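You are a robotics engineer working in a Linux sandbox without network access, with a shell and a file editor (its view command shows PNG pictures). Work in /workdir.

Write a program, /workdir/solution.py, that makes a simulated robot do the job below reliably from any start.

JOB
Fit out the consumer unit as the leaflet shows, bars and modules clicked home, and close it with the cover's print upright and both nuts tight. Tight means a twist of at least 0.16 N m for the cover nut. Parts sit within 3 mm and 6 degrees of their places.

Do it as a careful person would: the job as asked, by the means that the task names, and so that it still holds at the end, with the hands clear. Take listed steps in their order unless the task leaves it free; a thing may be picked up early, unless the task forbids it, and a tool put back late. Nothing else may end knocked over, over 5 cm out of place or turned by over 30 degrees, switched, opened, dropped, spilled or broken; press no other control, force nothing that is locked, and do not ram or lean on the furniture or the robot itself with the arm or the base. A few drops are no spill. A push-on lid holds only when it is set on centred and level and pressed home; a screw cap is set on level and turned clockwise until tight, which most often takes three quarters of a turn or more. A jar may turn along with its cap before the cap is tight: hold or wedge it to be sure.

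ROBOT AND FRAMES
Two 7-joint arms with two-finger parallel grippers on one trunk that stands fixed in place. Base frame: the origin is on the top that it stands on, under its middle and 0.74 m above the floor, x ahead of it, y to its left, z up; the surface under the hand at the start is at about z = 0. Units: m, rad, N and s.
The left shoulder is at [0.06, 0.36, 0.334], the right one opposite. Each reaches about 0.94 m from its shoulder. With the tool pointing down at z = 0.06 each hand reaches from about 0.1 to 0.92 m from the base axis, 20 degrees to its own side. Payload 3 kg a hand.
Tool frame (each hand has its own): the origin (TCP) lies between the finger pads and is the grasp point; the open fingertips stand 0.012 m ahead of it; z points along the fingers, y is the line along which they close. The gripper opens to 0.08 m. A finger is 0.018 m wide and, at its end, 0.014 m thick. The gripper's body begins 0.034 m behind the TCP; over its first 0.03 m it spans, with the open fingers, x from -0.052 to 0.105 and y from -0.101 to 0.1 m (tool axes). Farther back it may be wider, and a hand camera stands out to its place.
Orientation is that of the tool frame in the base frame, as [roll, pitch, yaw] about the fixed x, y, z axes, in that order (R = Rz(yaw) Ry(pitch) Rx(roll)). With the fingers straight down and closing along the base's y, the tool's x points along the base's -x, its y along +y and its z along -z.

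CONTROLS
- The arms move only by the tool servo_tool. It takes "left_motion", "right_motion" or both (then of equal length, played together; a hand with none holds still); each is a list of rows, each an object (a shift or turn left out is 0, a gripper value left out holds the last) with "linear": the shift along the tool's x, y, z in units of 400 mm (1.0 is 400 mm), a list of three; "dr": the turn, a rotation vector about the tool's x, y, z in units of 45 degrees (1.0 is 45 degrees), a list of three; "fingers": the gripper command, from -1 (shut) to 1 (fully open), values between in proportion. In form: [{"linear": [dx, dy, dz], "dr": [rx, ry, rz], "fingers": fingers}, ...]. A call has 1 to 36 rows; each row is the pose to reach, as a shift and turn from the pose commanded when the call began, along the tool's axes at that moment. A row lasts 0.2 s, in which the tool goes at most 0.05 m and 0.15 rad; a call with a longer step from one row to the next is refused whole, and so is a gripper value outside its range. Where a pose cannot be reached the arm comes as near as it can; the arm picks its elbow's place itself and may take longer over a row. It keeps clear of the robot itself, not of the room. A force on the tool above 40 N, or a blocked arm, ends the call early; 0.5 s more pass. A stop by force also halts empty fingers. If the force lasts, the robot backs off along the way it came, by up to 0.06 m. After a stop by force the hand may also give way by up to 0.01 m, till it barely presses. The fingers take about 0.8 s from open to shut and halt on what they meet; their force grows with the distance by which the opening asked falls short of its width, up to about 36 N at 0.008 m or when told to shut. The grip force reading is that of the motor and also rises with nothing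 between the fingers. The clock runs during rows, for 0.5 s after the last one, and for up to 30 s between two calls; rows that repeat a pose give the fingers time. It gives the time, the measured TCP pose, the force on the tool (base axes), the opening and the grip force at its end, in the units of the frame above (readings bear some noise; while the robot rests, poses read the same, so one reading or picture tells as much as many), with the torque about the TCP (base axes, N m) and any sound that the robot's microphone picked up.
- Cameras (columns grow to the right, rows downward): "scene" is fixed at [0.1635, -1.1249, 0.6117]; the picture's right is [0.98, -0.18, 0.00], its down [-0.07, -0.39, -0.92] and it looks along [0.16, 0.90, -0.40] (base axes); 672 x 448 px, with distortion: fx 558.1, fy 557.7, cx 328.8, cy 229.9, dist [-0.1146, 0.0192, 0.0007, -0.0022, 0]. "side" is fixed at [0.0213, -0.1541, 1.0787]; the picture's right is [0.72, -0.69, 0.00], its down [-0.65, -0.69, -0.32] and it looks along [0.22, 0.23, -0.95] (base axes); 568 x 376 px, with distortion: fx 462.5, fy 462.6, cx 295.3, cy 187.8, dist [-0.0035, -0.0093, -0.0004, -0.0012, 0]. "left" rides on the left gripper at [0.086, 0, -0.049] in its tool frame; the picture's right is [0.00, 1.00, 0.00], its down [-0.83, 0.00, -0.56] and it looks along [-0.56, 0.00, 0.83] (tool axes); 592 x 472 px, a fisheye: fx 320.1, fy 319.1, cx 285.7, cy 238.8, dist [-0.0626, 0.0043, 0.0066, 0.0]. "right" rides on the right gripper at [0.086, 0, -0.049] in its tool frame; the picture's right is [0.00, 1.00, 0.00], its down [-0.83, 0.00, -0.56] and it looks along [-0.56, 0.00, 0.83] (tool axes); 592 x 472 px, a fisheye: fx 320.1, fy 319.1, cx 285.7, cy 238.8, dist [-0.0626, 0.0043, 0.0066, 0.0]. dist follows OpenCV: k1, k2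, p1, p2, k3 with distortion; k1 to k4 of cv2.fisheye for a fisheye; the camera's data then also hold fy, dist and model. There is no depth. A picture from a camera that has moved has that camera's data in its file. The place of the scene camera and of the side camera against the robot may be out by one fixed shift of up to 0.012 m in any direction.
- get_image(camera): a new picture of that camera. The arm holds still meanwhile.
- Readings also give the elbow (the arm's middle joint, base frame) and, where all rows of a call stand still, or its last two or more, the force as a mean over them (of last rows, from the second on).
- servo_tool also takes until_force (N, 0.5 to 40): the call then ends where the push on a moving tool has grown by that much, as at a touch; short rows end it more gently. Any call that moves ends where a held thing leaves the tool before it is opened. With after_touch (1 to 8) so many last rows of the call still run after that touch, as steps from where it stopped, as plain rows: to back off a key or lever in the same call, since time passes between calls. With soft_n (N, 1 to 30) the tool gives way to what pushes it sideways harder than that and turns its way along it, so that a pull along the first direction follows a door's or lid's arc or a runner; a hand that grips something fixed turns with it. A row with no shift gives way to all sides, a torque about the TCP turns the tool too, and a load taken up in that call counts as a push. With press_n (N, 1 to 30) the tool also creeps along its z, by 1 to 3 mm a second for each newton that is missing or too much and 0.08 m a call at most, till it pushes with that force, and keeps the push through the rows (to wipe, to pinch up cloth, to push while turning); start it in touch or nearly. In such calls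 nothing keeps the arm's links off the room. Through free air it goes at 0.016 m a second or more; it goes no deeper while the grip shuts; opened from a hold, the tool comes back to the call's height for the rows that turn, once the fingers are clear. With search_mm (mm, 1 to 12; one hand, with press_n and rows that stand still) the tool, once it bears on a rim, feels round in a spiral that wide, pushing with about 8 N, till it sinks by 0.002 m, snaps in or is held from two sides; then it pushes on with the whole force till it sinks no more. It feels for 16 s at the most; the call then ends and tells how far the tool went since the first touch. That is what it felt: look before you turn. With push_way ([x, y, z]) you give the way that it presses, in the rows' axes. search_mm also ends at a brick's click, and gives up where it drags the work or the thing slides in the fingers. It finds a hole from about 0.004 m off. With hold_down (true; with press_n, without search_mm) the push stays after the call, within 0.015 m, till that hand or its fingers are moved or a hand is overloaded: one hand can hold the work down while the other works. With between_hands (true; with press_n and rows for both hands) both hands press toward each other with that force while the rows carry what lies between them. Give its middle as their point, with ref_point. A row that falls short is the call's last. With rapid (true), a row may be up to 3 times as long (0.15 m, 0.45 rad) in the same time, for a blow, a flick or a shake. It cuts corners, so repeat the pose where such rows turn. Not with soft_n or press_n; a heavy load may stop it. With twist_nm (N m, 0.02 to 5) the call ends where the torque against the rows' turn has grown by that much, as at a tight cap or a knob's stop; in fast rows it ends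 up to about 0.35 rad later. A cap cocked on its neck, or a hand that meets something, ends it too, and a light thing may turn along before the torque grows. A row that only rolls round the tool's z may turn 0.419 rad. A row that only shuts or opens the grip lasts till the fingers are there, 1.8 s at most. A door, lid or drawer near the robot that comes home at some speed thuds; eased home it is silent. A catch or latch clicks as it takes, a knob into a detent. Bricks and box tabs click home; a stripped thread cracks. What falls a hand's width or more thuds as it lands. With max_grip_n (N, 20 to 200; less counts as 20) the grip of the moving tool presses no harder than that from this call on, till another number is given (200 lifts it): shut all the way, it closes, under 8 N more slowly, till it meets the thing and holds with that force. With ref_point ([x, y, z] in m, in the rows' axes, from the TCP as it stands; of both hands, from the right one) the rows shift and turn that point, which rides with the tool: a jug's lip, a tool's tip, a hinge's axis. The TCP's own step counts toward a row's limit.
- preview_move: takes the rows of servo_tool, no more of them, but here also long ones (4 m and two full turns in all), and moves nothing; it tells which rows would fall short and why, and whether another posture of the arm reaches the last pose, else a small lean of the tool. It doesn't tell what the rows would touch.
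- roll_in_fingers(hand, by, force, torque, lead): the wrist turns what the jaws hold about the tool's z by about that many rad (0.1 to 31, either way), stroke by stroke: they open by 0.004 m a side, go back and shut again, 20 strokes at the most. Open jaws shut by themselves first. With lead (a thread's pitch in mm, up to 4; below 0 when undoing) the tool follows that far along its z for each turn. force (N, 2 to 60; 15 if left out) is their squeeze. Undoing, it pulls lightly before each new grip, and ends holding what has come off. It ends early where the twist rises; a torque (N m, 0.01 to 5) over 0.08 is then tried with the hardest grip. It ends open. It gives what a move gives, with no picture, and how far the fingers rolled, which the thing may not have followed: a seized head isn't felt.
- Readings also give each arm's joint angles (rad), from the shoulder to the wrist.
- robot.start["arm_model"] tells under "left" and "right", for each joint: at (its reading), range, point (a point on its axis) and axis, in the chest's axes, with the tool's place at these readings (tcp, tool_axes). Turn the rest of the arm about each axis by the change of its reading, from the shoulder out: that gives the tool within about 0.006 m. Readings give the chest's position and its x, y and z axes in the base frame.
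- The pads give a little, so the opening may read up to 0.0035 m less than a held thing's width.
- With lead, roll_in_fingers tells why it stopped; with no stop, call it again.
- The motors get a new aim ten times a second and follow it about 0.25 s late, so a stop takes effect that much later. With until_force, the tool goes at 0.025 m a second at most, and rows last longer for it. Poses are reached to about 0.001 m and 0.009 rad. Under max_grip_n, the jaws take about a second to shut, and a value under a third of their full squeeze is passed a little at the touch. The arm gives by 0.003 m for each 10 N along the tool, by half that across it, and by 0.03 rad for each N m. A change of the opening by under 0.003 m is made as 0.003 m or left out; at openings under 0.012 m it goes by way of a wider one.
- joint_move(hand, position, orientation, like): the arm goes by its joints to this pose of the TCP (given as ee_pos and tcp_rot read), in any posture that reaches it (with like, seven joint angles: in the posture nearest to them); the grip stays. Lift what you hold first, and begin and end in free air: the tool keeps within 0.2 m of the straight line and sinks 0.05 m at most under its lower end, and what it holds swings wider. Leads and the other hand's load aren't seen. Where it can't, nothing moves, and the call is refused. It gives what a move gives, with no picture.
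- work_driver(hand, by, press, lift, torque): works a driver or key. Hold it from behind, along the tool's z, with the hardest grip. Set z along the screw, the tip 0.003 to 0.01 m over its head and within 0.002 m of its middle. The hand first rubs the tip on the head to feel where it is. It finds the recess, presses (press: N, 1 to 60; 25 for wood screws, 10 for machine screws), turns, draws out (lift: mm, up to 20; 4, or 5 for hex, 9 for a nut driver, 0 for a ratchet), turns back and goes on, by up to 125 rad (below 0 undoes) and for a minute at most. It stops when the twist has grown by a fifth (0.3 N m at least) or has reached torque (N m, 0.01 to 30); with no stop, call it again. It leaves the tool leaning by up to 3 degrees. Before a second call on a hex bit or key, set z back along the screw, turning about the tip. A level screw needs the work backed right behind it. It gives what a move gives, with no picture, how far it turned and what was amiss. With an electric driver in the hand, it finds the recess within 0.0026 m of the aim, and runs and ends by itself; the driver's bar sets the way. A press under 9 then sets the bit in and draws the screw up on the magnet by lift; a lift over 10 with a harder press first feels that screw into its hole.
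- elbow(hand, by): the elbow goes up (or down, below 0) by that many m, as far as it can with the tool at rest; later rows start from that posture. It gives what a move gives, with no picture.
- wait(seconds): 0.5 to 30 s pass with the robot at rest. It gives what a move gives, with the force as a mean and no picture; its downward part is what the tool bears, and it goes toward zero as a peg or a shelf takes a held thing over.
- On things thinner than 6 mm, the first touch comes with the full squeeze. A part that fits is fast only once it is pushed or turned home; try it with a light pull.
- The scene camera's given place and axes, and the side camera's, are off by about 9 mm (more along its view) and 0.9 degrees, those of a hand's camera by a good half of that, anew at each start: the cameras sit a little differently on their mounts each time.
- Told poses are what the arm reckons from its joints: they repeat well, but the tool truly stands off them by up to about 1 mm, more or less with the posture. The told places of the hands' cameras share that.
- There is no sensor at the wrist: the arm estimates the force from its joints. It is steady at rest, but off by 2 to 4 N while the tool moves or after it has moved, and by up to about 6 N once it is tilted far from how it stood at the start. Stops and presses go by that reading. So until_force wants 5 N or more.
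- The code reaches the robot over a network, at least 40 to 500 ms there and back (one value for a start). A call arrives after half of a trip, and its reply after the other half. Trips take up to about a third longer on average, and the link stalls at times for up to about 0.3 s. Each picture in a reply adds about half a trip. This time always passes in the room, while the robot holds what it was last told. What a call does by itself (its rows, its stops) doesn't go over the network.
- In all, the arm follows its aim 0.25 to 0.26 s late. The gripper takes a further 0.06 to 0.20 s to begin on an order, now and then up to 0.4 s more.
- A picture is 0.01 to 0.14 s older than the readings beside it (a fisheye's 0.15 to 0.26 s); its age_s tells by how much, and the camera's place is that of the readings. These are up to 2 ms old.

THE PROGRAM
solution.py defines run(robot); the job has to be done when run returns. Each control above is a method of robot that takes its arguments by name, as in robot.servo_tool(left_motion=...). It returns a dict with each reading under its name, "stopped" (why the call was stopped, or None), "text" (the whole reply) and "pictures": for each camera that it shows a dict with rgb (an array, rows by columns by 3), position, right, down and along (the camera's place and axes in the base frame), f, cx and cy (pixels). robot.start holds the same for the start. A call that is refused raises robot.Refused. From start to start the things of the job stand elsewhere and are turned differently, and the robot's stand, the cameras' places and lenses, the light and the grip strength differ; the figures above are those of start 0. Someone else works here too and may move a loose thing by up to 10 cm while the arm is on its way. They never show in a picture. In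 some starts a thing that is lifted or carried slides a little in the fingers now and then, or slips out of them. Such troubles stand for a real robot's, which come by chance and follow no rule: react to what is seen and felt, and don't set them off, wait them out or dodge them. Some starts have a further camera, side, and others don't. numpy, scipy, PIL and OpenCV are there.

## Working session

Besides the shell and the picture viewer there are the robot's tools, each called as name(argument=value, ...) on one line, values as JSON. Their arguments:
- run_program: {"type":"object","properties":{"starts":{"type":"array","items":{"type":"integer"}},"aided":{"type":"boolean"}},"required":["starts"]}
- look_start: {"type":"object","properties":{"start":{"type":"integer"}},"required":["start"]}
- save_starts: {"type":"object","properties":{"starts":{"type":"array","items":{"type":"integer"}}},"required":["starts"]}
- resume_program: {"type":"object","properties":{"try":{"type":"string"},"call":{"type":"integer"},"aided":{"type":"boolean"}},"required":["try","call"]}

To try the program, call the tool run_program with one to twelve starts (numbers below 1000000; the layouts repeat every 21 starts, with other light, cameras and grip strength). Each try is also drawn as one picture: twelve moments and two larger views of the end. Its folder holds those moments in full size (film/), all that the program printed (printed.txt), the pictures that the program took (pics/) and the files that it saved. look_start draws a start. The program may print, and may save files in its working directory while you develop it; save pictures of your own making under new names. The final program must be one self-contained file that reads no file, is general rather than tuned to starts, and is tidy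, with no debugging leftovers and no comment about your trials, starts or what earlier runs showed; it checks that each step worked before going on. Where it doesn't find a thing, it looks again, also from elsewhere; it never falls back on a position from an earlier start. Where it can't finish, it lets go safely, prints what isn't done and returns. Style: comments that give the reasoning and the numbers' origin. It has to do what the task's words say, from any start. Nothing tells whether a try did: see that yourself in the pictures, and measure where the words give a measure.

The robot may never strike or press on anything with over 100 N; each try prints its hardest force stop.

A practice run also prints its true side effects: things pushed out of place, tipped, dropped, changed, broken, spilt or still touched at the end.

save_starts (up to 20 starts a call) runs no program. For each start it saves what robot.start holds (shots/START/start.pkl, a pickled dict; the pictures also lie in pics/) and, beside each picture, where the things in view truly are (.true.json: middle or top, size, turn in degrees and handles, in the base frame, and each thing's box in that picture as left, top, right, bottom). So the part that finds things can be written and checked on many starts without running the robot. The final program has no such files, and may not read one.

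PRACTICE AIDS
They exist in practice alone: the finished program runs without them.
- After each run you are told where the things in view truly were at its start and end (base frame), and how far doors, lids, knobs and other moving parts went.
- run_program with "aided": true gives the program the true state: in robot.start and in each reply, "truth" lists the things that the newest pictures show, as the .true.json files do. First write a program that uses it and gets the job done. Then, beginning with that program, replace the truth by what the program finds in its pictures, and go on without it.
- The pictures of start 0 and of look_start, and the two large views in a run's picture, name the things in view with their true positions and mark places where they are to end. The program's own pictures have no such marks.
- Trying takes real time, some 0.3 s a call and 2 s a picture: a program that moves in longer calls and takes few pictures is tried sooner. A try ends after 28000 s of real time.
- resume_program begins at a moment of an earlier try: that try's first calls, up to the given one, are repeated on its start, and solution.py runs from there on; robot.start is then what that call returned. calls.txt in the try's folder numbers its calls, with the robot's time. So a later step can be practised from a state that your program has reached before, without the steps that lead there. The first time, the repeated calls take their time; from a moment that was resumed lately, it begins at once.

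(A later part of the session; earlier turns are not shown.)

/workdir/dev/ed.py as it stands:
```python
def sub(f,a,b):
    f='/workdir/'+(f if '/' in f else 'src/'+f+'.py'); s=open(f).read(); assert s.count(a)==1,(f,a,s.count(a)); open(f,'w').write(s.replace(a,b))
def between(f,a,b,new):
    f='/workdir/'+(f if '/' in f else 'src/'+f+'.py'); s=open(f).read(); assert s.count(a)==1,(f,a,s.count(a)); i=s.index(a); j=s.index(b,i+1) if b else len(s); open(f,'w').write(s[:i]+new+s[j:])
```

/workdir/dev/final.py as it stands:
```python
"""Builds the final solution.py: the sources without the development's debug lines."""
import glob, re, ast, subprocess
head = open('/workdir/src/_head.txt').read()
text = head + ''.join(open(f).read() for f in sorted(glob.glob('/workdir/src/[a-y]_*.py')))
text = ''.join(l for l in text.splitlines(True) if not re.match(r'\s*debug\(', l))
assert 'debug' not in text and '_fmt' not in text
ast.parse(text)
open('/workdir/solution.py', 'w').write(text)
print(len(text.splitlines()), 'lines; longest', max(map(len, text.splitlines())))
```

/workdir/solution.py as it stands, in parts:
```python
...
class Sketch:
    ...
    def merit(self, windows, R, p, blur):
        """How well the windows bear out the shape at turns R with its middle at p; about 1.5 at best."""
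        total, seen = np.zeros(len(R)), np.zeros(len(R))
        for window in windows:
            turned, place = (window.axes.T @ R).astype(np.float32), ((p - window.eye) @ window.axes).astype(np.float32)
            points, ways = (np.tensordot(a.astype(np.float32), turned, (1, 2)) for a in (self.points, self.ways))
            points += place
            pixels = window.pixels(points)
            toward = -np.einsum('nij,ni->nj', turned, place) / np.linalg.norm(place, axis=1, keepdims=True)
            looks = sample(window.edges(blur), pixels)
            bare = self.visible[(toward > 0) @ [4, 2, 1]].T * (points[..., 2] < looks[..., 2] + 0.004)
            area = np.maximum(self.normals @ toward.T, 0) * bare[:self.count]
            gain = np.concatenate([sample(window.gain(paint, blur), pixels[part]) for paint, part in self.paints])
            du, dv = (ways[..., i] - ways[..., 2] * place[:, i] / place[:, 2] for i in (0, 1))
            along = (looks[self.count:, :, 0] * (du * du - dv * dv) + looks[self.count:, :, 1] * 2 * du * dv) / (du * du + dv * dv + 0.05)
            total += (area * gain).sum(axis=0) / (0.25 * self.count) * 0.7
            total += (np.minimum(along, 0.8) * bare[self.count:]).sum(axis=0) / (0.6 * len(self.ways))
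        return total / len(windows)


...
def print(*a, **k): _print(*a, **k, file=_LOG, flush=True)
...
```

```bash
cd /workdir; cat src/b_kin.py src/d_vision.py src/e_find.py
```

```text
# ---------------------------------------------------------------- kinematics and clearance

# Link lengths, as the distances between the axes in robot.start["arm_model"].
UPPER, FORE, CRANK, WRIST, REACH = 0.316, 0.384, 0.0825, 0.088, 0.2072

# Balls (x, y, z, radius in mm) that fill the right arm's links; the left arm is its mirror image.
BASE_BALLS = [(-50, y, -300, 75) for y in (-25, 25)] + [(0, 0, z, 82 if z < -280 else 65) for z in range(-320, -90, 35)]
SHOULDER_BALLS = [(0, -15, -95, 60), (0, -40, -50, 60), (0, -70, 0, 60), (0, 0, 0, 60), (0, 70, 0, 60)]
UPPER_BALLS = [(0, 0, 70, 72), (0, 0, 130, 62), (0, 0, 185, 60), (0, 0, 235, 60), (40, 25, 275, 60),
               (82, 55, 316, 56), (82, -55, 316, 56)]
FORE_BALLS = [(0, 0, -330, 68), (0, 0, -270, 60), (0, 0, -220, 58), (0, 45, -170, 45), (0, 80, -120, 35),
              (0, 80, -65, 42), (0, 80, 0, 50), (0, 0, 0, 50)]
WRIST_BALLS = [(-45, -15, 0, 55), (-88, 0, -38, 47), (-88, 0, 15, 47)]
# The hand, in the tool frame: flange and its button, body, the box on -x, the camera on its stalk.
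HAND_BALLS = ([(0, 0, -140, 46), (0, 0, -110, 42), (-42, -42, -125, 30)]
              + [(0, y, -75, 29) for y in range(-72, 73, 36)] + [(0, y, -51, 17) for y in range(-88, 89, 22)]
              + [(-37, y, z, 18) for y in (-8, 8) for z in (-56, -70)]
              + [(91, 0, -56, 19), (68, 0, -68, 10), (48, 0, -80, 10)])
SHUT = 0.0
OPEN = 0.08


def finger_balls(opening):
    """Each finger is 18 mm wide and 14 thick up to 6 mm behind the TCP, and spreads outward from there."""
    return [(edge * x, side * (opening / MM / 2 + y), z, r) for side in (-1, 1) for edge in (-1, 1)
            for x, y, z, r in ((7.5, 12.5, 10.5, 1.5), (2.5, 7, 5.5, 7), (2.5, 7, -2, 7.5), (2.5, 11, -13, 8.5), (2.5, 16, -26, 10))]


def balls(rows):
    return np.array(rows, float).reshape(-1, 4) * MM


def carry_balls(R, origin, local):
    """Local balls riding on frames (R, origin) -> array [frame, ball, 4]."""
    centres = np.einsum('nij,kj->nki', R, local[:, :3]) + origin[:, None]
    return np.concatenate([centres, np.broadcast_to(local[:, 3:], centres.shape[:2] + (1,))], axis=2)


def ball_gap(a, b):
    """Smallest gap between two sets of balls, for each leading index."""
    apart = np.linalg.norm(a[..., :, None, :3] - b[..., None, :, :3], axis=-1)
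    return (apart - a[..., :, None, 3] - b[..., None, :, 3]).min(axis=(-1, -2))


def box_gap(spheres, solids):
    """Smallest gap between balls and a list of boxes (pose of the middle, half sizes), for each leading index."""
    poses, halves = np.array([s[0] for s in solids]), np.array([s[1] for s in solids])
    local = (spheres[..., None, :, :3] - poses[:, None, :3, 3]) @ poses[:, :3, :3]
    out = np.abs(local) - halves[:, None]
    apart = np.linalg.norm(np.maximum(out, 0), axis=-1) + np.minimum(out.max(axis=-1), 0)
    return (apart - spheres[..., None, :, 3]).min(axis=(-1, -2))


def solid(T, x0, x1, y0, y1, z0, z1):
    """A box given by its bounds in mm in the frame T."""
    low, high = np.array([x0, y0, z0]) * MM, np.array([x1, y1, z1]) * MM
    return T @ pose((low + high) / 2), (high - low) / 2


class Chain:
    """One arm's geometry. The joints turn about z, y, z, y, z, y, z of the stretched, upright arm."""

    def __init__(self, start, side):
        model = start['arm_model'][side]
        self.limits = np.array(model['range'])
        self.shoulder = np.array(start['chest position']) + model['point'][0]
        self.mirror = np.array([1.0, 1.0 if side == 'right' else -1.0, 1.0])

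    def frames(self, q):
        """Axes and origins of shoulder, upper arm, forearm, wrist and tool, before mirroring."""
        R1 = turn(2, q[:, 0])
        R3 = R1 @ turn(1, q[:, 1]) @ turn(2, q[:, 2])
        R4 = R3 @ turn(1, q[:, 3])
        R5 = R4 @ turn(2, q[:, 4])
        R6 = R5 @ turn(1, q[:, 5])
        wrist = R3 @ [CRANK, 0, UPPER] + R4 @ [-CRANK, 0, FORE]
        zero = np.zeros_like(wrist)
        return (R1, zero), (R3, zero), (R5, wrist), (R6, wrist), (R6 @ turn(2, q[:, 6]), wrist + R6 @ [-WRIST, 0, REACH])

    def tool(self, q):
        R, p = self.frames(np.array([q]))[-1]
        return pose(p[0] * self.mirror + self.shoulder, R[0] * np.outer(self.mirror, self.mirror))

    def body(self, q, extra):
        """Balls of trunk, upper arm, forearm, wrist and hand; `extra` are fingers and load in the tool frame."""
        frames = self.frames(q)
        hand = np.r_[balls(HAND_BALLS), extra * np.r_[self.mirror, 1]]
        still = np.broadcast_to(np.eye(3), frames[0][0].shape), frames[0][1]
        local = [balls(b) for b in (BASE_BALLS, SHOULDER_BALLS, UPPER_BALLS, FORE_BALLS, WRIST_BALLS)] + [hand]
        parts = [carry_balls(*f, b) * np.r_[self.mirror, 1] + np.r_[self.shoulder, 0]
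                 for f, b in zip((still,) + frames, local)]
        return [np.concatenate(parts[:2], axis=1)] + parts[2:]

    def postures(self, T, count=72):
        """All postures that reach T, in closed form, for `count` angles of the last joint."""
        R = T[:3, :3] * np.outer(self.mirror, self.mirror)
        hub = (T[:3, 3] - self.shoulder) * self.mirror - REACH * R[:, 2]
        q7 = np.arange(count) * 2 * np.pi / count - np.arctan2(hub @ R[:, 1], hub @ R[:, 0])
        R6 = R @ turn(2, -q7)
        v = np.einsum('nij,ni->nj', R6, hub + WRIST * R6[:, :, 0])
        a, b = np.hypot(CRANK, UPPER), np.hypot(CRANK, FORE)
        with np.errstate(invalid='ignore'):
            q4 = np.arctan2(CRANK, UPPER) + np.arctan2(CRANK, FORE) + np.arccos(((v * v).sum(1) - a * a - b * b) / (2 * a * b))
            v4 = turn(1, -q4) @ [CRANK, 0, UPPER] + [-CRANK, 0, FORE]
            swing = np.arcsin(-v[:, 1] / v4[:, 0])
        found = []
        for q5 in (swing, np.pi - swing):
            q6 = np.arctan2(v4[:, 0] * np.cos(q5), v4[:, 2]) - np.arctan2(v[:, 0], v[:, 2])
            R3 = R6 @ turn(1, -q6) @ turn(2, -q5) @ turn(1, -q4)
            for s in (1, -1):
                found.append(np.c_[np.arctan2(s * R3[:, 1, 2], s * R3[:, 0, 2]), s * np.arccos(np.clip(R3[:, 2, 2], -1, 1)),
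                                   np.arctan2(s * R3[:, 2, 1], -s * R3[:, 2, 0]), q4, q5, q6, q7])
        middle = self.limits.mean(axis=1)
        q = np.concatenate(found)
        q = wrap(q[np.isfinite(q).all(axis=1)] - middle) + middle
        return q[self.slack(q) > 0]

    def follow(self, q, T):
        """The posture for a nearby pose that is reached from q with the least joint motion."""
        for _ in range(3):
            R, p = self.frames(q + np.r_[np.zeros((1, 7)), 1e-5 * np.eye(7)])[-1]
            slopes = np.c_[p[1:] - p[0], 0.2 * Rotation.from_matrix(R[1:] @ R[0].T).as_rotvec()].T / 1e-5
            spin = Rotation.from_matrix(T[:3, :3] * np.outer(self.mirror, self.mirror) @ R[0].T).as_rotvec()
            miss = np.r_[(T[:3, 3] - self.shoulder) * self.mirror - p[0], 0.2 * spin]
            q = q + slopes.T @ np.linalg.solve(slopes @ slopes.T + 1e-5 * np.eye(6), miss)
        return q

    def slack(self, q):
        """How far the joint nearest to its end is from it."""
        return np.minimum(q - self.limits[:, 0], self.limits[:, 1] - q).min(axis=-1)

    def own_gap(self, body):
        trunk, upper, fore, wrist, hand = body
        far = np.concatenate([fore[:, 3:], wrist, hand], axis=1)
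        return np.minimum.reduce([ball_gap(far, trunk), ball_gap(far[:, 3:], upper[:, :4]),
                                  ball_gap(hand[:, 3:], fore[:, :6]) + 0.01])


# ---------------------------------------------------------------- pictures

def tone(colour):
    """Brightness, red-green and blue-green as logarithms, so that shade shifts only the first, which counts less."""
    return (np.log(colour + 0.06) @ np.array([[0.16, 1, 0], [0.16, -1, -1], [0.16, 0, 1]])).astype(np.float32)


class View:
    """One fisheye picture with the camera's pose, and the hand that it shows."""

    def __init__(self, picture, tool, opening, mount, white):
        self.rgb = picture['rgb'].astype(np.float32)
        self.told = pose(picture['position'], np.array([picture['right'], picture['down'], picture['along']]).T)
        self.focal, self.centre = np.array([picture['f'], picture['fy']]), np.array([picture['cx'], picture['cy']])
        self.lens = np.r_[np.asarray(picture['dist'])[::-1], 1]
        self.tool, self.hand = tool, (hand_shape(opening), tool)
        self.correct(mount, white)
        pixels = np.dstack(np.meshgrid(np.arange(0, 592, 8), np.arange(0, 472, 8))).reshape(-1, 2) + 3.5
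        clear = self.shows(pixels) & np.isinf(trace([self.hand], self, self.rays(pixels))[0])
        clear = cv2.resize(clear.reshape(59, 74).astype(np.float32), self.rgb.shape[1::-1], interpolation=cv2.INTER_NEAREST)
        self.clear = cv2.erode(clear, np.ones((11, 11)))  # 1 where the picture shows the room, not the hand

    def correct(self, mount, white):
        self.T = self.told @ mount
        self.eye = self.T[:3, 3]
        self.image = (self.rgb / white).astype(np.float32)
        self.tones = tone(self.image)

    def project(self, points):
        p = (points - self.eye) @ self.T[:3, :3]
        off_axis = np.hypot(p[..., 0], p[..., 1]) + 1e-12
        angle = np.arctan2(off_axis, p[..., 2])
        return p[..., :2] * (angle * np.polyval(self.lens, angle ** 2) / off_axis)[..., None] * self.focal + self.centre

    def rays(self, pixels):
        xy = (pixels - self.centre) / self.focal
        bent = np.hypot(xy[:, 0], xy[:, 1]) + 1e-12
        angle = bent
        for _ in range(6):
            angle = bent / np.polyval(self.lens, angle ** 2)
        return np.c_[xy * (np.sin(angle) / bent)[:, None], np.cos(angle)] @ self.T[:3, :3].T

    def shows(self, pixels):
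        """Inside the frame and inside the lens's circle (radius about 310 pixels)."""
        return (((pixels > 4) & (pixels < np.array(self.rgb.shape[1::-1]) - 5)).all(axis=-1)
                & (np.linalg.norm(pixels - self.centre, axis=-1) < 300))


def sample(image, pixels):
    rows = pixels.reshape(-1, pixels.shape[-2], 2).astype(np.float32)
    values = cv2.remap(image, rows, None, cv2.INTER_LINEAR, borderMode=cv2.BORDER_REPLICATE)
    return values.reshape(pixels.shape[:-1] + image.shape[2:])


def trace(scene, view, rays):
    """Distance, paint and expected colour along a view's rays into a list of (shape, pose)."""
    depth, paint, facing_up = np.full(len(rays), np.inf), np.full(len(rays), PAINTS.index('hidden')), np.zeros((len(rays), 1))
    for shape, T in scene:
        near = np.flatnonzero(np.linalg.norm(np.cross(rays, T[:3, 3] - view.eye), axis=1) < shape.radius)
        d, p, normal = shape.cast(apply(inv(T), view.eye), rays[near] @ T[:3, :3])
        hit = d < depth[near]
        depth[near[hit]], paint[near[hit]], facing_up[near[hit]] = d[hit], p[hit], normal[hit] @ T[2:3, :3].T
    # Right under the hand, upward faces get less than half of the light.
    x, y, z = apply(inv(view.tool), view.eye + np.minimum(depth, 1)[:, None] * rays).T
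    light = 1 - 0.55 * np.exp(-(x / 0.025) ** 2 - (y / 0.08) ** 2 - (z / 0.06) ** 2)
    return depth, paint, tone(COLOURS[paint] * np.where(facing_up > 0.6, light[:, None], SIDE_SHADE))


class Edges:
    """The edge points of a shape that a view should show, each with the step in colour expected across it."""

    def __init__(self, view, shape, T, others):
        self.view = view
        eye = apply(inv(T), view.eye)
        points, ways = shape.outline(eye, max(2 * MM, np.linalg.norm(eye) / 60))
        pixels = view.project(apply(T, points))
        along = view.project(apply(T, points + ways * MM)) - pixels
        length = np.linalg.norm(along, axis=1)
        keep = view.shows(pixels) & (length > 0.25)
        points, pixels, across = points[keep], pixels[keep], (along[:, ::-1] * [1, -1] / (length[:, None] + 1e-9))[keep]
        probes = pixels + np.array([-2.2, -0.3, 0.3, 2.2])[:, None, None] * across
        scene = [(shape, T), view.hand, (TABLE, np.eye(4))] + others
        depth, paint, colour = (a.reshape((4, len(points)) + a.shape[1:])
                                for a in trace(scene, view, view.rays(probes.reshape(-1, 2))))
        step = colour[2] - colour[1]
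        size = np.linalg.norm(step, axis=1)
        wide = np.linalg.norm(colour[3] - colour[0] - step, axis=1) < 0.5 * size
        bare = depth[1:3].min(axis=0) > np.linalg.norm(points - eye, axis=1) - 2 * MM
        keep = bare & wide & (size > 0.17) & (paint != PAINTS.index('hidden')).all(axis=0)
        self.points, self.across, self.step, self.size = points[keep], across[keep], step[keep], size[keep]

    def likeness(self, seen):
        """0 to 1: how well steps in colour (edge points on the last axis but one) match the expected ones."""
        match = (seen * self.step).sum(axis=-1) / self.size
        cosine = match / (np.linalg.norm(seen, axis=-1) + 1e-6)
        return np.clip(match / (0.35 * self.size), 0, 1) * np.clip(2.5 * cosine - 0.75, 0, 1)

    def support(self, poses, reach=2.0):
        """For each pose, the share of the edges that the picture has within about `reach` pixels."""
        pixels = self.view.project(np.einsum('nij,kj->nki', poses[:, :3, :3], self.points) + poses[:, None, :3, 3])
        tones = cv2.GaussianBlur(self.view.tones, (0, 0), 0.4 * reach)
        return self.likeness(sample(tones, pixels + reach * self.across) - sample(tones, pixels - reach * self.across)).mean(axis=1)

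    def offsets(self, T, reach):
        """How many pixels each edge lies off its predicted place, and how far to trust that."""
        steps = np.arange(-reach - 2.5, reach + 2.51, 0.5)
        lines = self.view.project(apply(T, self.points)) + steps[:, None, None] * self.across
        profile = sum(sample(self.view.image, lines + k * self.across[:, ::-1] * [1, -1]) for k in (-1, 0, 1)) / 3
        slope = np.linalg.norm(gaussian_filter1d(profile, 1.8, axis=0, order=1, mode='nearest'), axis=-1)
        before, top, after = slope[3:-5], slope[4:-4], slope[5:-3]
        trust = (top > before) * (top >= after) * self.likeness(tone(profile[8:]) - tone(profile[:-8]))
        best = (trust * np.sqrt(top) * np.exp(-0.5 * (steps[4:-4, None] / reach) ** 2)).argmax(axis=0)
        before, top, after, trust = (a[best, np.arange(len(best))] for a in (before, top, after, trust))
        between = np.clip(0.5 * (before - after) / np.minimum(before - 2 * top + after, -1e-9), -1, 1)
        return steps[best + 4] + 0.5 * between, trust * np.clip(top / 0.06, 0, 1)


def fit(views, shape, T, others, spread, reaches=(5, 3, 2, 1.5), frame=None, start=None):
    """Move a shape's pose, from T or from `start`, till its edges lie on those in the views.

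    `spread` is how far T may be off in shift and turn, in the axes of `frame` (the thing's own if left out).
    Returns the pose and the share of its edges found there.
    """
    frame = T if frame is None else frame
    spread = np.asarray(spread, float)
    change = np.zeros(6) if start is None else untwist(inv(frame) @ start @ inv(T) @ frame) / spread

    def placed(v):
        return frame @ twist(v * spread) @ inv(frame) @ T

    for reach in reaches:
        edges = [e for e in (Edges(view, shape, placed(change), others) for view in views) if len(e.points)]
        if sum(len(e.points) for e in edges) < 8:
            return T, 0.0
        offset, trust = np.concatenate([e.offsets(placed(change), reach) for e in edges], axis=1)

        def positions(v):
            return np.concatenate([(e.view.project(apply(placed(v), e.points)) * e.across).sum(axis=1) for e in edges])

        slopes = (np.array([positions(change + 0.01 * d) for d in np.eye(6)]) - positions(change)).T / 0.01
        step = np.zeros(6)
        for scale in reach * np.array([1, 0.5, 0.35, 0.3, 0.3]):
            # Neighbouring points share their errors, so each counts as if it were good to 1.5 pixels.
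            weight = trust / (1 + ((offset - slopes @ step) / scale) ** 2) ** 2 / 1.5 ** 2
            step = np.linalg.solve(slopes.T * weight @ slopes + np.eye(6), slopes.T * weight @ offset - change)
        change = change + step
    T = placed(change)
    return T, np.average([e.support(T[None])[0] for e in edges], weights=[len(e.points) for e in edges])


def scan(views, shape, T, others, shifts, reach=3.0, frame=None):
    """The best of many changes (rows of shift and turn, in `frame`) to a pose, as a start for fit."""
    frame = T if frame is None else frame
    changes = np.tile(np.eye(4), (len(shifts), 1, 1))
    changes[:, :3, :3], changes[:, :3, 3] = Rotation.from_rotvec(shifts[:, 3:]).as_matrix(), shifts[:, :3]
    poses = frame @ changes @ (inv(frame) @ T)
    edges = [Edges(view, shape, T, others) for view in views]
    score = np.zeros(len(poses)) + sum(e.support(poses, reach) * len(e.points) for e in edges if len(e.points))
    return poses[(score * (1 - 0.05 * np.abs(shifts[:, :3]).sum(axis=1) / np.abs(shifts[:, :3]).max())).argmax()]


def grid(x=(0,), y=(0,), z=(0,), roll=(0,), pitch=(0,), yaw=(0,)):
    """All combinations of shifts (mm) and turns (degrees)."""
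    return np.array(list(itertools.product(x, y, z, roll, pitch, yaw))) * ([MM] * 3 + [DEG] * 3)


# ---------------------------------------------------------------- finding things anywhere on the table

SPOT = 2.5 * MM
TONE_SPREAD = np.array([0.18, 0.1, 0.13], np.float32)  # how far a tone strays between lights and cameras


def pattern(shape, rest):
    """A shape from above, as groups of points of one height and paint, and a ring of free air (paint None)."""
    corners = shape.wire(rest)[:, :3]
    low, high = corners.min(axis=0) - 6 * MM, corners.max(axis=0) + 6 * MM
    x, y = np.meshgrid(np.arange(low[0], high[0], MM), np.arange(low[1], high[1], MM))
    tops = np.c_[x.ravel(), y.ravel(), np.ones(x.size)]
    depth, paint, _ = shape.cast(apply(inv(rest), tops), np.tile(-rest[2, :3], (x.size, 1)))
    inside = np.isfinite(depth)
    level = np.round((1 - np.where(inside, depth, 1)) / (3 * MM))
    groups = {(z, p): inside & (level == z) & (paint == p) for z, p in set(zip(level[inside], paint[inside]))}
    apart = cv2.distanceTransform((~inside).reshape(x.shape).astype(np.uint8), cv2.DIST_L2, 3).ravel()
    groups[round(0.6 * level.max()), None] = (apart > 2.5) & (apart < 6)
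    cores = {key: cv2.erode(g.reshape(x.shape).astype(np.uint8), np.ones((2, 2))).ravel() > 0 for key, g in groups.items()}
    return [(z * 3 * MM, p, tops[core, :2][::core.sum() // 1500 + 1]) for (z, p), core in cores.items() if core.sum() >= 12]


class Plan:
    """Views merged on level planes: how much each spot at some height looks like a paint, or like free air."""

    def __init__(self, views, low, high):
        self.views, self.maps = views, {}
        self.spots = np.dstack(np.meshgrid(*(np.arange(a, b, SPOT) for a, b in zip(low, high))))

    def level(self, z):
        return np.dstack([self.spots, np.full(self.spots.shape[:2], z)])

    def map(self, z, paint):
        if (z, paint) not in self.maps:
            points, wood = self.level(z), tone(np.array(PAINT['wood']))
            wanted = wood if paint is None else tone(COLOURS[paint])
            spread = TONE_SPREAD + 0.2 * np.abs(wanted - wood)  # blur mixes in the surroundings
            total, weights, most = np.zeros((3,) + points.shape[:2])
            for view in self.views:
                pixels = view.project(points)
                clear = sample(view.clear, pixels) * (view.eye[2] > z + 0.02)
                like = clear / (1 + (((sample(view.tones, pixels) - wanted) / spread) ** 2).sum(axis=-1) / 6) ** 3
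                # Near and steep views are the sharpest and the least hidden.
                weight = (view.eye[2] - z) ** 4 / ((points - view.eye) ** 2).sum(axis=-1) ** 4
                total, weights, most = total + like * weight, weights + clear * weight, np.maximum(most, like)
            # Air is free if any view sees the table through it.
            self.maps[z, paint] = (most if paint is None else total / (weights + 1e-3)).astype(np.float32)
        return self.maps[z, paint]

    def outside(self, solids):
        points = self.level(0.005).reshape(-1, 3)
        inside = [(np.abs(apply(inv(T), points)) < half).all(axis=1) for T, half in solids]
        return ~np.any(inside, axis=0).reshape(self.spots.shape[:2])

    def candidates(self, shape, rest, taken):
        """Places outside the boxes `taken` for a shape that rests so, best first: (score from 0 to 1, pose)."""
        groups, yaws = pattern(shape, rest), np.arange(0, 360, 5) * DEG
        # A small mark tells as much about a thing's kind as a large plain face.
        weights = np.array([min(len(points), 200) ** 0.5 for *_, points in groups])
        reach = int(max(np.linalg.norm(points, axis=1).max() for *_, points in groups) / SPOT) + 1
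        bins = (np.arange(-reach, reach + 2) - 0.5) * SPOT
        scores = np.zeros(yaws.shape + self.spots.shape[:2], np.float32)
        for score, R in zip(scores, turn(2, yaws)[:, :2, :2]):
            for (z, paint, points), weight in zip(groups, weights / weights.sum()):
                kernel = np.histogram2d(*(R @ points.T)[::-1], bins)[0]
                score += weight * np.log(cv2.filter2D(self.map(z, paint), -1, kernel / kernel.sum()) + 0.05)
        scores = np.exp(scores) * self.outside(taken)
        while scores.max() > 0:
            k, row, column = np.unravel_index(scores.argmax(), scores.shape)
            yield scores[k, row, column], flat(*self.spots[row, column], yaws[k]) @ rest
            alike = np.abs(wrap(yaws - yaws[k])) < 150 * DEG  # turned end for end, it is another candidate
            scores[alike, max(row - 7, 0):row + 8, max(column - 7, 0):column + 8] = 0
```

```bash
cd /workdir; cat src/i_grasp.py src/i_turn.py; python3 -m pyflakes --version; python3 -m flake8 --version; python3 -m pylint --version
```

```text
# ---------------------------------------------------------------- choosing a grasp

RELEASE = 5 * MM  # how much wider than a thing the jaws open to let go of it in a tight place
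DIP = 9  # degrees by which the comb goes in aslant


class Grasp:
    """The tool's pose G in a thing's frame, the thing's width there and the opening to come with."""

    def __init__(self, cost, G, width, opening, seats=False, held=None):
        self.cost, self.G, self.width, self.opening = cost, G, width, opening
        self.seats = seats  # the thing may go home in this grasp, if there is room for the hand
        self.held = inv(G) if held is None else held


def from_above(cost, point, yaw, lean, width, opening, seats=True, skew=0):
    """A grasp given in mm and degrees. Jaws that close askew turn the thing into line."""
    G, aligned = (pose(np.array(point) * MM, downward(angle * DEG, lean * DEG)) for angle in (yaw + skew, yaw))
    return Grasp(cost, G, width * MM, opening * MM, seats, inv(aligned))


def grasps(kind):
    """Ways to hold a thing, the plainest first. The odd ones serve only to move it out of a corner."""
    found = []
    for yaw, lean in itertools.product((0, 180), (0, 15, -15, 30, -30, 45, -45, 60, -60)):
        cost = 0.6 * abs(lean)
        aside = np.sin(lean * DEG) * (1 if yaw else -1)  # how far the hand leans over to the thing's right
        drop = 12 * np.cos(lean * DEG) + 9 * abs(aside)  # the fingers' lowest corner below the TCP
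        if kind in MODULES:
            # By the nose, 3 mm above the shoulders, with the fingers clear of the neighbour on the left.
            wide = kind in ('red', 'yellow')
            x = 3 * (not wide) + 7 * aside
            found.append(from_above(cost, (x, 0, SHOULDER + 3 + drop), yaw, lean, 45, 58, -0.1 < aside < 0.6))
            if abs(lean) > 40:
                found.append(from_above(cost + 5, (np.sign(aside) * (8 + 9 * wide), 0, SHOULDER + 2 + drop), yaw, lean, 45, 58, False))
            width = 35.6 if wide else 17.6
            found += [from_above(40 + cost + 0.3 * abs(y), (0, y, z), yaw + 90, lean, width, width + 12, False)
                      for y, z in ((0, 58), (15, 58), (-15, 58), (30, 38), (-30, 38))]
        elif kind in BARS and abs(lean) <= 30:
            # Low on the plastic, or by the brass where the hand must stay high. Off the middle a bar would droop.
            found += [from_above(cost, (0, 0, 4.5 + drop), yaw, lean, 14, 28), from_above(cost + 20, (0, 0, 15.5 + drop), yaw, lean, 8, 22)]
        elif kind == 'inlet':
            for skew in (0, 25, -25):
                found += [from_above(cost + abs(skew), (0, 0, 12 + drop), yaw, lean, 13.6, 28 + 0.5 * abs(skew),
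                                skew == 0 and abs(lean) <= 30, skew),
                          from_above(cost + 15 + 1.5 * abs(skew), (0, 0, 12 + drop), yaw + 90, lean, 30.4, 46, False, 0.6 * skew)]
        elif kind == 'comb' and lean == 0:
            # Near one end and by the top 7 mm, so that the far end dips when the hand is upright.
            found += [from_above(0, (end * 38, 0, 26), yaw, end * DIP * (1 if yaw else -1), 8, 24) for end in (-1, 1)]
        elif kind == 'cover' and abs(lean) <= 30:
            found += [from_above(cost, (0, y, COVER_TOP + 2.5 + drop), yaw, lean, 12, 30) for y in (-60, 60)]
        elif kind == 'nut' and abs(lean) <= 30:
            found += [from_above(cost, (0, 0, 10.5 + drop), yaw + swing, lean, 19.5, 34, lean == 0) for swing in range(0, 180, 30)]
    return sorted(found, key=lambda g: g.cost)


def hand_gap(poses, opening, solids):
    poses = np.array(poses)
    return box_gap(carry_balls(poses[:, :3, :3], poses[:, :3, 3], balls(HAND_BALLS + finger_balls(opening))), solids)


def access(arm, T, opening, solids, load, margin=0.002, straight=False, own=()):
    """The best way down to the tool pose T and up again: (cost, posture above, pose above), or None.

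    `load` are points of what the hand brings or takes, in the tool frame, and `own` its boxes as it lies.
    A `straight` way is upright.
    """
    def load_gap(P):
        return box_gap(carry_balls(P[None, :3, :3], P[None, :3, 3], load), solids)[0]

    def cramped(P):
        return hand_gap([P], opening, solids) < margin or (own and hand_gap([P], opening, own) < 0.0005)

    def snags(way):
        """The balls leave out the fingertips' inner corners, which may catch on the thing on a slanted way."""
        corners = apply(T, [(x, side * opening / 2, 0.012) for x in (-0.009, 0, 0.009) for side in (-1, 1)])
        passed = corners + np.arange(0, 0.045, 0.0015)[:, None, None] * way / way[2]
        gaps = box_gap(np.dstack([passed, np.zeros(passed.shape[:2])]), own)
        return gaps.min() < min(gaps[0] - 0.0005, 0.002)

    fingers, sunk = balls(finger_balls(opening)), min(load_gap(T), 0)
    if cramped(T) or (own and arm.has_failed_at(T)):
        return None
    outward = (T[:3, 3] - arm.chain.shoulder) * [1, 1, 0]
    ways = [UP] if straight else [UP, UP - 0.7 * T[:3, 2], UP - 4 * T[:3, 2], UP + 0.6 * outward / np.linalg.norm(outward)]
    options, tried = arm.ranked(T, fingers, low=True), []
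    for cost, start in options:
        # From a much twisted posture the servo swings the elbow back, and the tool strays meanwhile.
        twisted = abs(start[2]) + abs(wrap(start[4], np.pi)) > 1.6
        if twisted or len(tried) > 3 or any(np.abs(start - q).max() < 0.3 for q in tried):
            continue
        tried.append(start)
        for way in ways:
            q = start
            if any(cramped(moved(T, way / way[2] * rise)) for rise in (0.0075, 0.0225)) or (own and snags(way)):
                continue
            for rise in np.arange(0.015, 0.25, 0.015):
                above = moved(T, way / way[2] * rise)
                q = arm.chain.follow(q, above)
                if arm.spare(q[None], fingers, low=True)[0] < 0 or cramped(above) or load_gap(above) < sunk - 0.001:
                    break
                if rise > 0.055 and arm.spare(q[None], np.r_[fingers, load])[0] > 0.002:
                    return cost + 5 * (way is not UP), q, above
    return None


class Choice:
    """An arm and a grasp for a thing, with the way to it."""

    def __init__(self, cost, arm, grasp, way):
        self.cost, self.arm, self.grasp, self.posture, self.above = cost, arm, grasp, way[1], way[2]


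def twins(kind, T):
    """The poses in which a thing looks and works the same."""
    count = {'nut': 12, 'neutral': 2, 'earth': 2, 'inlet': 2, 'comb': 2}.get(kind, 1)
    return [T @ flat(0, 0, 2 * np.pi * i / count) for i in range(count)]


def delivery(arm, thing, held, width, goals, margin=-0.0005):
    """The best way to bring a held thing down to one of some goals: (cost, posture above, pose above, goal), or None."""
    solids, load = arm.cell.solids(without=thing), thing.shape.wire(held)
    ways = []
    for goal in goals:
        way = access(arm, goal @ inv(held), width, solids, np.zeros((1, 4)), margin, straight=True)
        if way and hand_gap([goal @ inv(held)], width + RELEASE, solids) > margin:
            q, above = way[1:]
            for _ in range(10):
                if arm.spare(q[None], np.r_[balls(finger_balls(width)), load])[0] > 0.002:
                    ways.append((way[0], q, above, goal))
                    break
                above = raised(above, 0.015)
                q = arm.chain.follow(q, above)
    return min(ways, key=lambda w: w[0], default=None)


def choose(cell, thing, T, goal=None, limit=np.inf):
    """The best grasp on a thing at T; with a goal, one in which it can also go home there."""
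    solids, own, best = cell.solids(without=thing), thing.shape.solids(T), None
    for grasp in grasps(thing.kind):
        if grasp.cost > (best.cost if best else limit) - 8:
            break
        for arm in cell.arms if goal is None or grasp.seats else ():
            way = access(arm, T @ grasp.G, grasp.opening, solids, thing.shape.wire(grasp.held), own=own)
            home = way and (goal is None and (0,) or delivery(arm, thing, grasp.held, grasp.width, twins(thing.kind, goal)))
            if home:
                cost = grasp.cost + way[0] + home[0] + 20 * np.linalg.norm(T[:2, 3] - arm.chain.shoulder[:2])
                if cost < (best.cost if best else limit):
                    best = Choice(cost, arm, grasp, way)
    return best


def arcs(T, ahead):
    """Ways for a bar to glide along its own length (`ahead` is 1 or -1) while it turns, as lists of poses."""
    for length, bend in itertools.product(np.arange(0.03, 0.2, 0.03), np.arange(-75, 76, 15) * DEG):
        count = int(length / 0.01)
        half = flat(0, 0, bend / count / 2)
        if abs(bend) < length / 0.07:  # in a tighter curve the end would be dragged sideways
            yield list(itertools.accumulate([half @ pose((ahead * 0.01, 0, 0)) @ half] * count, np.matmul, initial=T))


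def fingerholds(cell, bar, ahead, solids):
    """Ways to set the shut fingertips on a bar's front end, best first: (cost, arm, tool pose on the bar, way down)."""
    found = []
    for yaw, lean in itertools.product(range(0, 360, 15), (55, 50, 45, 35, 20, -20, -30, -40)):
        # The fingertips' lower edge is 9 mm off the tool's axis and 12 mm ahead of the TCP.
        G = pose((ahead * 0.03, 0, 0.022), downward(yaw * DEG, lean * DEG)) @ pose((0.009 * np.sign(lean), 0, -0.012))
        hand = apply(bar.T @ G, balls(HAND_BALLS)[:, :3])
        if min(np.linalg.norm(hand[:, :2] - arm.chain.shoulder[:2], axis=1).min() for arm in cell.arms) < 0.105:
            continue
        for arm in cell.arms:
            way = access(arm, bar.T @ G, SHUT, solids, np.zeros((1, 4)), 0.004)
            if way:
                found.append((way[0] + 0.3 * abs(lean) + 0.3 * abs(yaw % 180 - 90), arm, G, way))
    return sorted(found, key=lambda hold: hold[0])


def glide_plans(cell, bar, goal):
    """A bar that lies across the way to an arm's base leaves no room for the hand's long side. Fingertips on its
    top can tow it elsewhere; only along its length, or it would topple.

    Yields (arm, the tool's pose on the bar, way down, the bar's poses), the most promising first.
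    """
    solids, outline = cell.solids(without=bar), bar.shape.wire(WORLD)[::3]
    bases = np.array([arm.chain.shoulder[:2] for arm in cell.arms])
    ends = []
    for ahead in (-1, 1):
        holds = fingerholds(cell, bar, ahead, solids)
        for path in arcs(bar.T, ahead):
            poses = np.array(path)
            points = carry_balls(poses[:, :3, :3], poses[:, :3, 3], outline)
            room = np.minimum(box_gap(points, solids[1:]), np.linalg.norm(points[..., None, :2] - bases, axis=-1).min(axis=(1, 2)) - 0.075)
            inside = [cv2.pointPolygonTest(cell.table, tuple(map(float, T[:2, 3])), True) for T in (path[0], path[-1])]
            if room.min() > min(room[0] - 0.001, 0.008) and inside[1] > min(inside[0], 0.02):
                sides = apply(path[-1], [(0, -0.1, 0), (0, 0.1, 0), (0, 0, 0)])[:, None, :2]  # the hand will reach so far
                merit = min(np.linalg.norm(sides - bases, axis=-1).min(), 0.15) + 0.5 * min(room[-1], 0.03) - 0.0005 * len(path)
                ends.append((merit, path, holds))
    for target in (goal, None):
        for _, path, holds in sorted(ends, key=lambda end: -end[0]):
            tows = (hold for hold in holds if hand_gap(path @ hold[2], SHUT, solids).min() > 0.004
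                    and all(hold[1].clear_along(hold[3][1], [hold[3][2], *(path @ hold[2])], SHUT)))
            tow = next(tows, None)
            if tow and (target is None or choose(cell, bar, path[-1], target, limit=65)):
                yield tow[1:] + (path,)


# ---------------------------------------------------------------- standing up what has fallen

@functools.lru_cache
def pinches(kind):
    """Every way to close the jaws on two parallel faces of a thing: tool poses, widths, and the areas that the pads get."""
    shape, found = SHAPES[kind], []
    pad = np.array(list(itertools.product(range(-8, 9, 2), range(-7, 12, 2))))
    finger = np.array(list(itertools.product(np.arange(-10.5, 11, 3), np.arange(-22.5, 14, 3))))
    for axis in range(3):
        # The thing's near and far surfaces along the closing axis, on a 1 mm grid across it.
        frame = np.roll(np.eye(3), axis - 1, axis=0)
        half = np.abs(frame.T) @ shape.size / 2 / MM
        x, z = np.meshgrid(np.arange(-100, 101), np.arange(-100, 101), indexing='ij')
        starts = shape.centre + np.c_[x.ravel(), 0 * x.ravel(), z.ravel()] * MM @ frame.T
        faces = [1 - shape.cast(starts + s * frame[:, 1], np.tile(-s * frame[:, 1], (len(starts), 1)))[0].reshape(x.shape) for s in (1, -1)]
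        places = np.array(list(itertools.product(*(np.r_[-np.arange(3, h + 10, 3), np.arange(0, h + 10, 3)] for h in half[[0, 2]]))))
        for R in turn(1, np.arange(0, 360, 15) * DEG):
            under = [np.round(places[:, None] + part @ R[::2, ::2].T).astype(int) + 100 for part in (pad, finger)]
            pads, fingers = ([face[spots[..., 0], spots[..., 1]] for face in faces] for spots in under)
            outer = [np.maximum(p.max(axis=1), f.max(axis=1)) for p, f in zip(pads, fingers)]
            touch = [p > o[:, None] - 0.4 * MM for p, o in zip(pads, outer)]
            # Pads that bear on different spots would twist the thing out.
            area = np.minimum(np.minimum(*(t.sum(axis=1) for t in touch)), 3 * (touch[0] & touch[1]).sum(axis=1) + 6) * 4
            width = outer[0] + outer[1]
            for i in np.flatnonzero((area >= 12) & (width < 0.069) & (width > 0.006)):
                middle = shape.centre + frame @ (places[i, 0] * MM, (outer[0][i] - outer[1][i]) / 2, places[i, 1] * MM)
                found += [(pose(middle, frame @ R @ turn(2, flip)), width[i], area[i]) for flip in (0, np.pi)]
    return [np.array(column) for column in zip(*found)]


def over_table(tools, openings):
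    """The room under the hand: for the corners of its fingertips exactly, for the rest less 3 mm to spare, and for the
    wrist (47 mm in radius, 192 mm behind the TCP) above the loose things."""
    tips = tools[:, 2, 3] + 0.012 * tools[:, 2, 2] - 0.009 * np.abs(tools[:, 2, 0]) - (openings / 2 + 0.014) * np.abs(tools[:, 2, 1])
    body = carry_balls(tools[:, :3, :3], tools[:, :3, 3], balls(HAND_BALLS))
    wrist = tools[:, 2, 3] - 0.192 * tools[:, 2, 2] - 0.047 - LOOSE_TOP * MM - ROOM_GAP
    return np.minimum.reduce([tips, (body[..., 2] - body[..., 3]).min(axis=1) - 0.003, wrist])


def resting_poses(kind):
    """(turnings still needed, slant, pose) for the ways to set a thing down: on a face, though not on the comb's teeth,
    or 15 degrees aslant if it is squat enough to right itself."""
    shape, found = SHAPES[kind], []
    for left, R in list(zip(TURNINGS[kind], FACES))[kind == 'comb':5]:
        size = np.abs(R) @ shape.size
        found += [(left, abs(slant), shape.resting(turn(axis, slant * DEG) @ R))
                  for axis, slant in ((0, 0), (0, 15), (0, -15), (1, 15), (1, -15))
                  if left < 3 and (not slant or size[1 - axis] > 0.55 * size[2])]
    return sorted(found, key=lambda rest: rest[:2])


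def turnings(cell, thing, T, most=2):
    """Yields, best first, (choice, turnings left, resting pose): how to take a thing that lies at T, and how it can be
    set down in that grasp. Leaning one way to take it and the other way to set it down turns it by a quarter."""
    G, width, area = pinches(thing.kind)
    tools, opening = T @ G, np.minimum(width + 0.014, OPEN)
    lean, roll = np.arccos(np.clip(-tools[:, 2, 2], -1, 1)) / DEG, np.arcsin(np.abs(tools[:, 2, 1]).clip(0, 1)) / DEG
    usable = np.flatnonzero((roll < 40) & (over_table(tools, opening) > 0.0012))
    # A thing droops where its weight has a long lever on a small patch of the pads.
    lever = np.linalg.norm((tools[:, :3, 3] - apply(T, thing.shape.centre))[:, :2], axis=1) / MM
    cost = 0.25 * lean + 0.3 * roll + (100 + 4 * lever) / np.sqrt(np.minimum(area, 200))
    solids, own = cell.solids(without=thing), thing.shape.solids(T)
    near = [s for s in solids[1:] if box_gap(np.r_[T[:3, 3], 0.26][None], [s]) < 0] + own
    for part in np.array_split(usable, len(usable) // 200 + 1):
        for same in [part[width[part].round(3) == size] for size in np.unique(width[part].round(3))]:
            sizes = opening[same[0]] - np.array([0, 0.008])  # in a tight place the jaws come less wide
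            gaps = np.array([hand_gap(tools[same], size, near) for size in sizes]) / MM
            gap, opening[same] = gaps.max(axis=0), sizes[(gaps[1] > gaps[0]) * (gaps[0] < 2) * 1]
            cost[same] += np.where(gap > 0.7, 4 * np.clip(5 - gap, 0, 5), np.inf)
    options, face = [], face_of(thing.shape, T)
    for left, slant, rest in resting_poses(thing.kind):
        there = rest @ G[usable]
        fits = (np.abs(there[:, 2, 1]) < 0.01) & (over_table(there, opening[usable]) > 0.002)
        totals = cost[usable] + 70 * left + slant + 0.25 * np.arccos(np.clip(-there[:, 2, 2], -1, 1)) / DEG
        totals += 200 * (face is not None and left >= TURNINGS[thing.kind][face])  # merely moving it is the last resort
        options += [(total, i, left, rest) for total, i in zip(totals[fits], usable[fits]) if np.isfinite(total) and left <= most]
    tried = collections.Counter()
    for total, i, left, rest in sorted(options, key=lambda o: o[0]):
        for arm in sorted(cell.arms, key=lambda arm: np.linalg.norm(arm.chain.shoulder - T[:3, 3])):
            key = arm.side, G[i, :3, :3].round(2).tobytes(), left
            tried[key] += 1
            if tried[key] in (1, 6):
                grasp = Grasp(cost[i], G[i], width[i], opening[i])
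                way = access(arm, tools[i], opening[i], solids, thing.shape.wire(grasp.held), 0.0005, own=own)
                if way:
                    tried[key] = 6
                    yield Choice(total, arm, grasp, way), left, rest
python3.13: No module named pyflakes
python3.13: No module named flake8
python3.13: No module named pylint
```

```bash
cd /workdir; python3 - <<'E'
exec(open('/workdir/dev/ed.py').read())
sub('e_search',"total, seen = np.zeros(len(R)), np.zeros(len(R))","total = np.zeros(len(R))")
sub('i_grasp',"                                skew == 0 and abs(lean) <= 30, skew),","                                     skew == 0 and abs(lean) <= 30, skew),")
E
python3 dev/final.py
cat > dev/lint.py <<'E'
import ast,re,collections
src=open('/workdir/solution.py').read(); tree=ast.parse(src)
words=collections.Counter(re.findall(r'[A-Za-z_]\w*',src))
for n in ast.walk(tree):
    if isinstance(n,(ast.FunctionDef,ast.ClassDef)) and words[n.name]<2 and not n.name.startswith('__'): print('unused def',n.name)
    if isinstance(n,ast.FunctionDef):
        st={x.id for x in ast.walk(n) if isinstance(x,ast.Name) and isinstance(x.ctx,ast.Store)}|{a.arg for a in n.args.args}
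        ld={x.id for x in ast.walk(n) if isinstance(x,ast.Name) and isinstance(x.ctx,ast.Load)}
        for u in st-ld-{'_','self'}: print('unused local',n.name,u)
names=collections.Counter(x.id for x in ast.walk(tree) if isinstance(x,ast.Name) and isinstance(x.ctx,ast.Load))
attrs=collections.Counter(x.attr for x in ast.walk(tree) if isinstance(x,ast.Attribute) and isinstance(x.ctx,ast.Load))
for n in tree.body:
    if isinstance(n,ast.Assign):
        for x in ast.walk(n):
            if isinstance(x,ast.Name) and isinstance(x.ctx,ast.Store) and x.id.isupper() and not names[x.id]: print('unused const',x.id)
    if isinstance(n,ast.FunctionDef) and not names[n.name]: print('never called',n.name)
    if isinstance(n,ast.ClassDef):
        for m in n.body:
            if isinstance(m,ast.FunctionDef) and not attrs[m.name] and not m.name.startswith('__'): print('method unused',m.name)
for x in ast.walk(tree):
    if isinstance(x,ast.Attribute) and isinstance(x.ctx,ast.Store) and not attrs[x.attr]: print('attr unused',x.attr)
for i,l in enumerate(src.splitlines(),1):
    if len(l)>130: print(i,len(l),l.strip()[:70])
E
python3 dev/lint.py
```

```text
2440 lines; longest 146
unused local click_home goal
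unused def run
unused local candidates score
never called run
125 133 for x, y, z, r in ((7.5, 12.5, 10.5, 1.5), (2.5, 7, 5.5, 7), (2.5, 7, 
246 141 'knurl': (1.35, 0.87, 0.22), 'bore': (0.22, 0.14, 0.04), 'wood': (1.0,
388 138 return Shape([block(colour, 0, 0, 43, 7, 0, 14), patch(shaded, 0, 0, 4
528 132 return self.likeness(sample(tones, pixels + reach * self.across) - sam
693 142 self.valid = (sample(view.clear, pixels) * view.shows(pixels) * (paint
701 136 self.grain = np.dstack([(gy * gy - gx * gx).sum(-1), -2 * (gx * gy).su
712 131 like = np.maximum(0.75 - 3.3 * self.known, 0) if paint is None else re
746 144 self.visible = np.array([shape.cast(self.points + self.middle + o, -np
763 138 along = (looks[self.count:, :, 0] * (du * du - dv * dv) + looks[self.c
779 132 depth[near] = np.minimum(depth[near], shape.cast(apply(inv(T), tops[ne
809 138 p = ground.points.reshape(-1, 3)[dice.choice(odds.size, count, p=odds.
812 139 for keep, young, step in ((250, 12, 4), (120, 16, 3), (80, 20, 3), (50
1023 132 """Gently down toward a pose till something bears. Friction in the joi
1150 137 return self.scene() + [(Shape(bases), WORLD)] + [(Shape([block('hidden
1305 132 T = scan(views, LEAFLET, foot @ LEANING, cell.scene(), grid(range(-45,
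1380 145 return {None} | {p for shape in map(SHAPES.get, kinds) for p in shape.
1430 138 for kind in dict.fromkeys(missing(cell) + [t.kind for t in cell.things
1432 131 near = [T for T in [t.T for t in hints if t.kind == kind] + [cell.goal
1535 135 found.append(from_above(cost + 5, (np.sign(aside) * (8 + 9 * wide), 0,
1541 140 found += [from_above(cost, (0, 0, 4.5 + drop), yaw, lean, 14, 28), fro
1553 131 found += [from_above(cost, (0, 0, 10.5 + drop), yaw + swing, lean, 19.
1692 139 room = np.minimum(box_gap(points, solids[1:]), np.linalg.norm(points[.
1721 140 faces = [1 - shape.cast(starts + s * frame[:, 1], np.tile(-s * frame[:
1722 133 places = np.array(list(itertools.product(*(np.r_[-np.arange(3, h + 10,
1740 133 tips = tools[:, 2, 3] + 0.012 * tools[:, 2, 2] - 0.009 * np.abs(tools[
1877 146 slid = scan([view], thing.shape, T, others, grid(x=np.arange(-9, 9.1, 
1878 136 slid, slid_support = fit([view], thing.shape, T, others, (0.003, 0.000
1938 136 if inside < min(np.linalg.norm(outline[:, :2], axis=1).max(), 0.08) or
1958 137 """Of some places for a thing, the one from which it best goes on to i
1986 143 spots = (S for S in itertools.islice(spots, 0, 60, 3) if not left or t
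2044 134 spot = onward(cell, thing, list(itertools.islice(spots, 12)), goal, ch
2101 136 ways = [(access(arm, cell.unit @ P, opening, cell.solids(), np.zeros((
2258 135 goal = unit @ hover @ at(0.5 * end + (0, 1.3, -1.3)[arm.load.tries % 3
2271 133 weave = [(0, 7), (0, 5.5), (0, 4.5), (1, 4.2), (1.8, 4), (0.6, 3.7), (
```

```bash
cd /workdir; awk 'length>120' solution.py | wc -l; awk 'length>125' solution.py | wc -l; cp -r src dev/src_before_wrap; cp solution.py dev/final_prewrap.py; grep -n 'click_home' src/*.py; cat dev/ed.py
```

```text
90
51
src/k_seat.py:110:def click_home(arm, goal, place):
src/k_seat.py:125:    click_home(arm, goal, place)
src/k_seat.py:142:    click_home(arm, goal, place)
def sub(f,a,b):
    f='/workdir/'+(f if '/' in f else 'src/'+f+'.py'); s=open(f).read(); assert s.count(a)==1,(f,a,s.count(a)); open(f,'w').write(s.replace(a,b))
def between(f,a,b,new):
    f='/workdir/'+(f if '/' in f else 'src/'+f+'.py'); s=open(f).read(); assert s.count(a)==1,(f,a,s.count(a)); i=s.index(a); j=s.index(b,i+1) if b else len(s); open(f,'w').write(s[:i]+new+s[j:])
```

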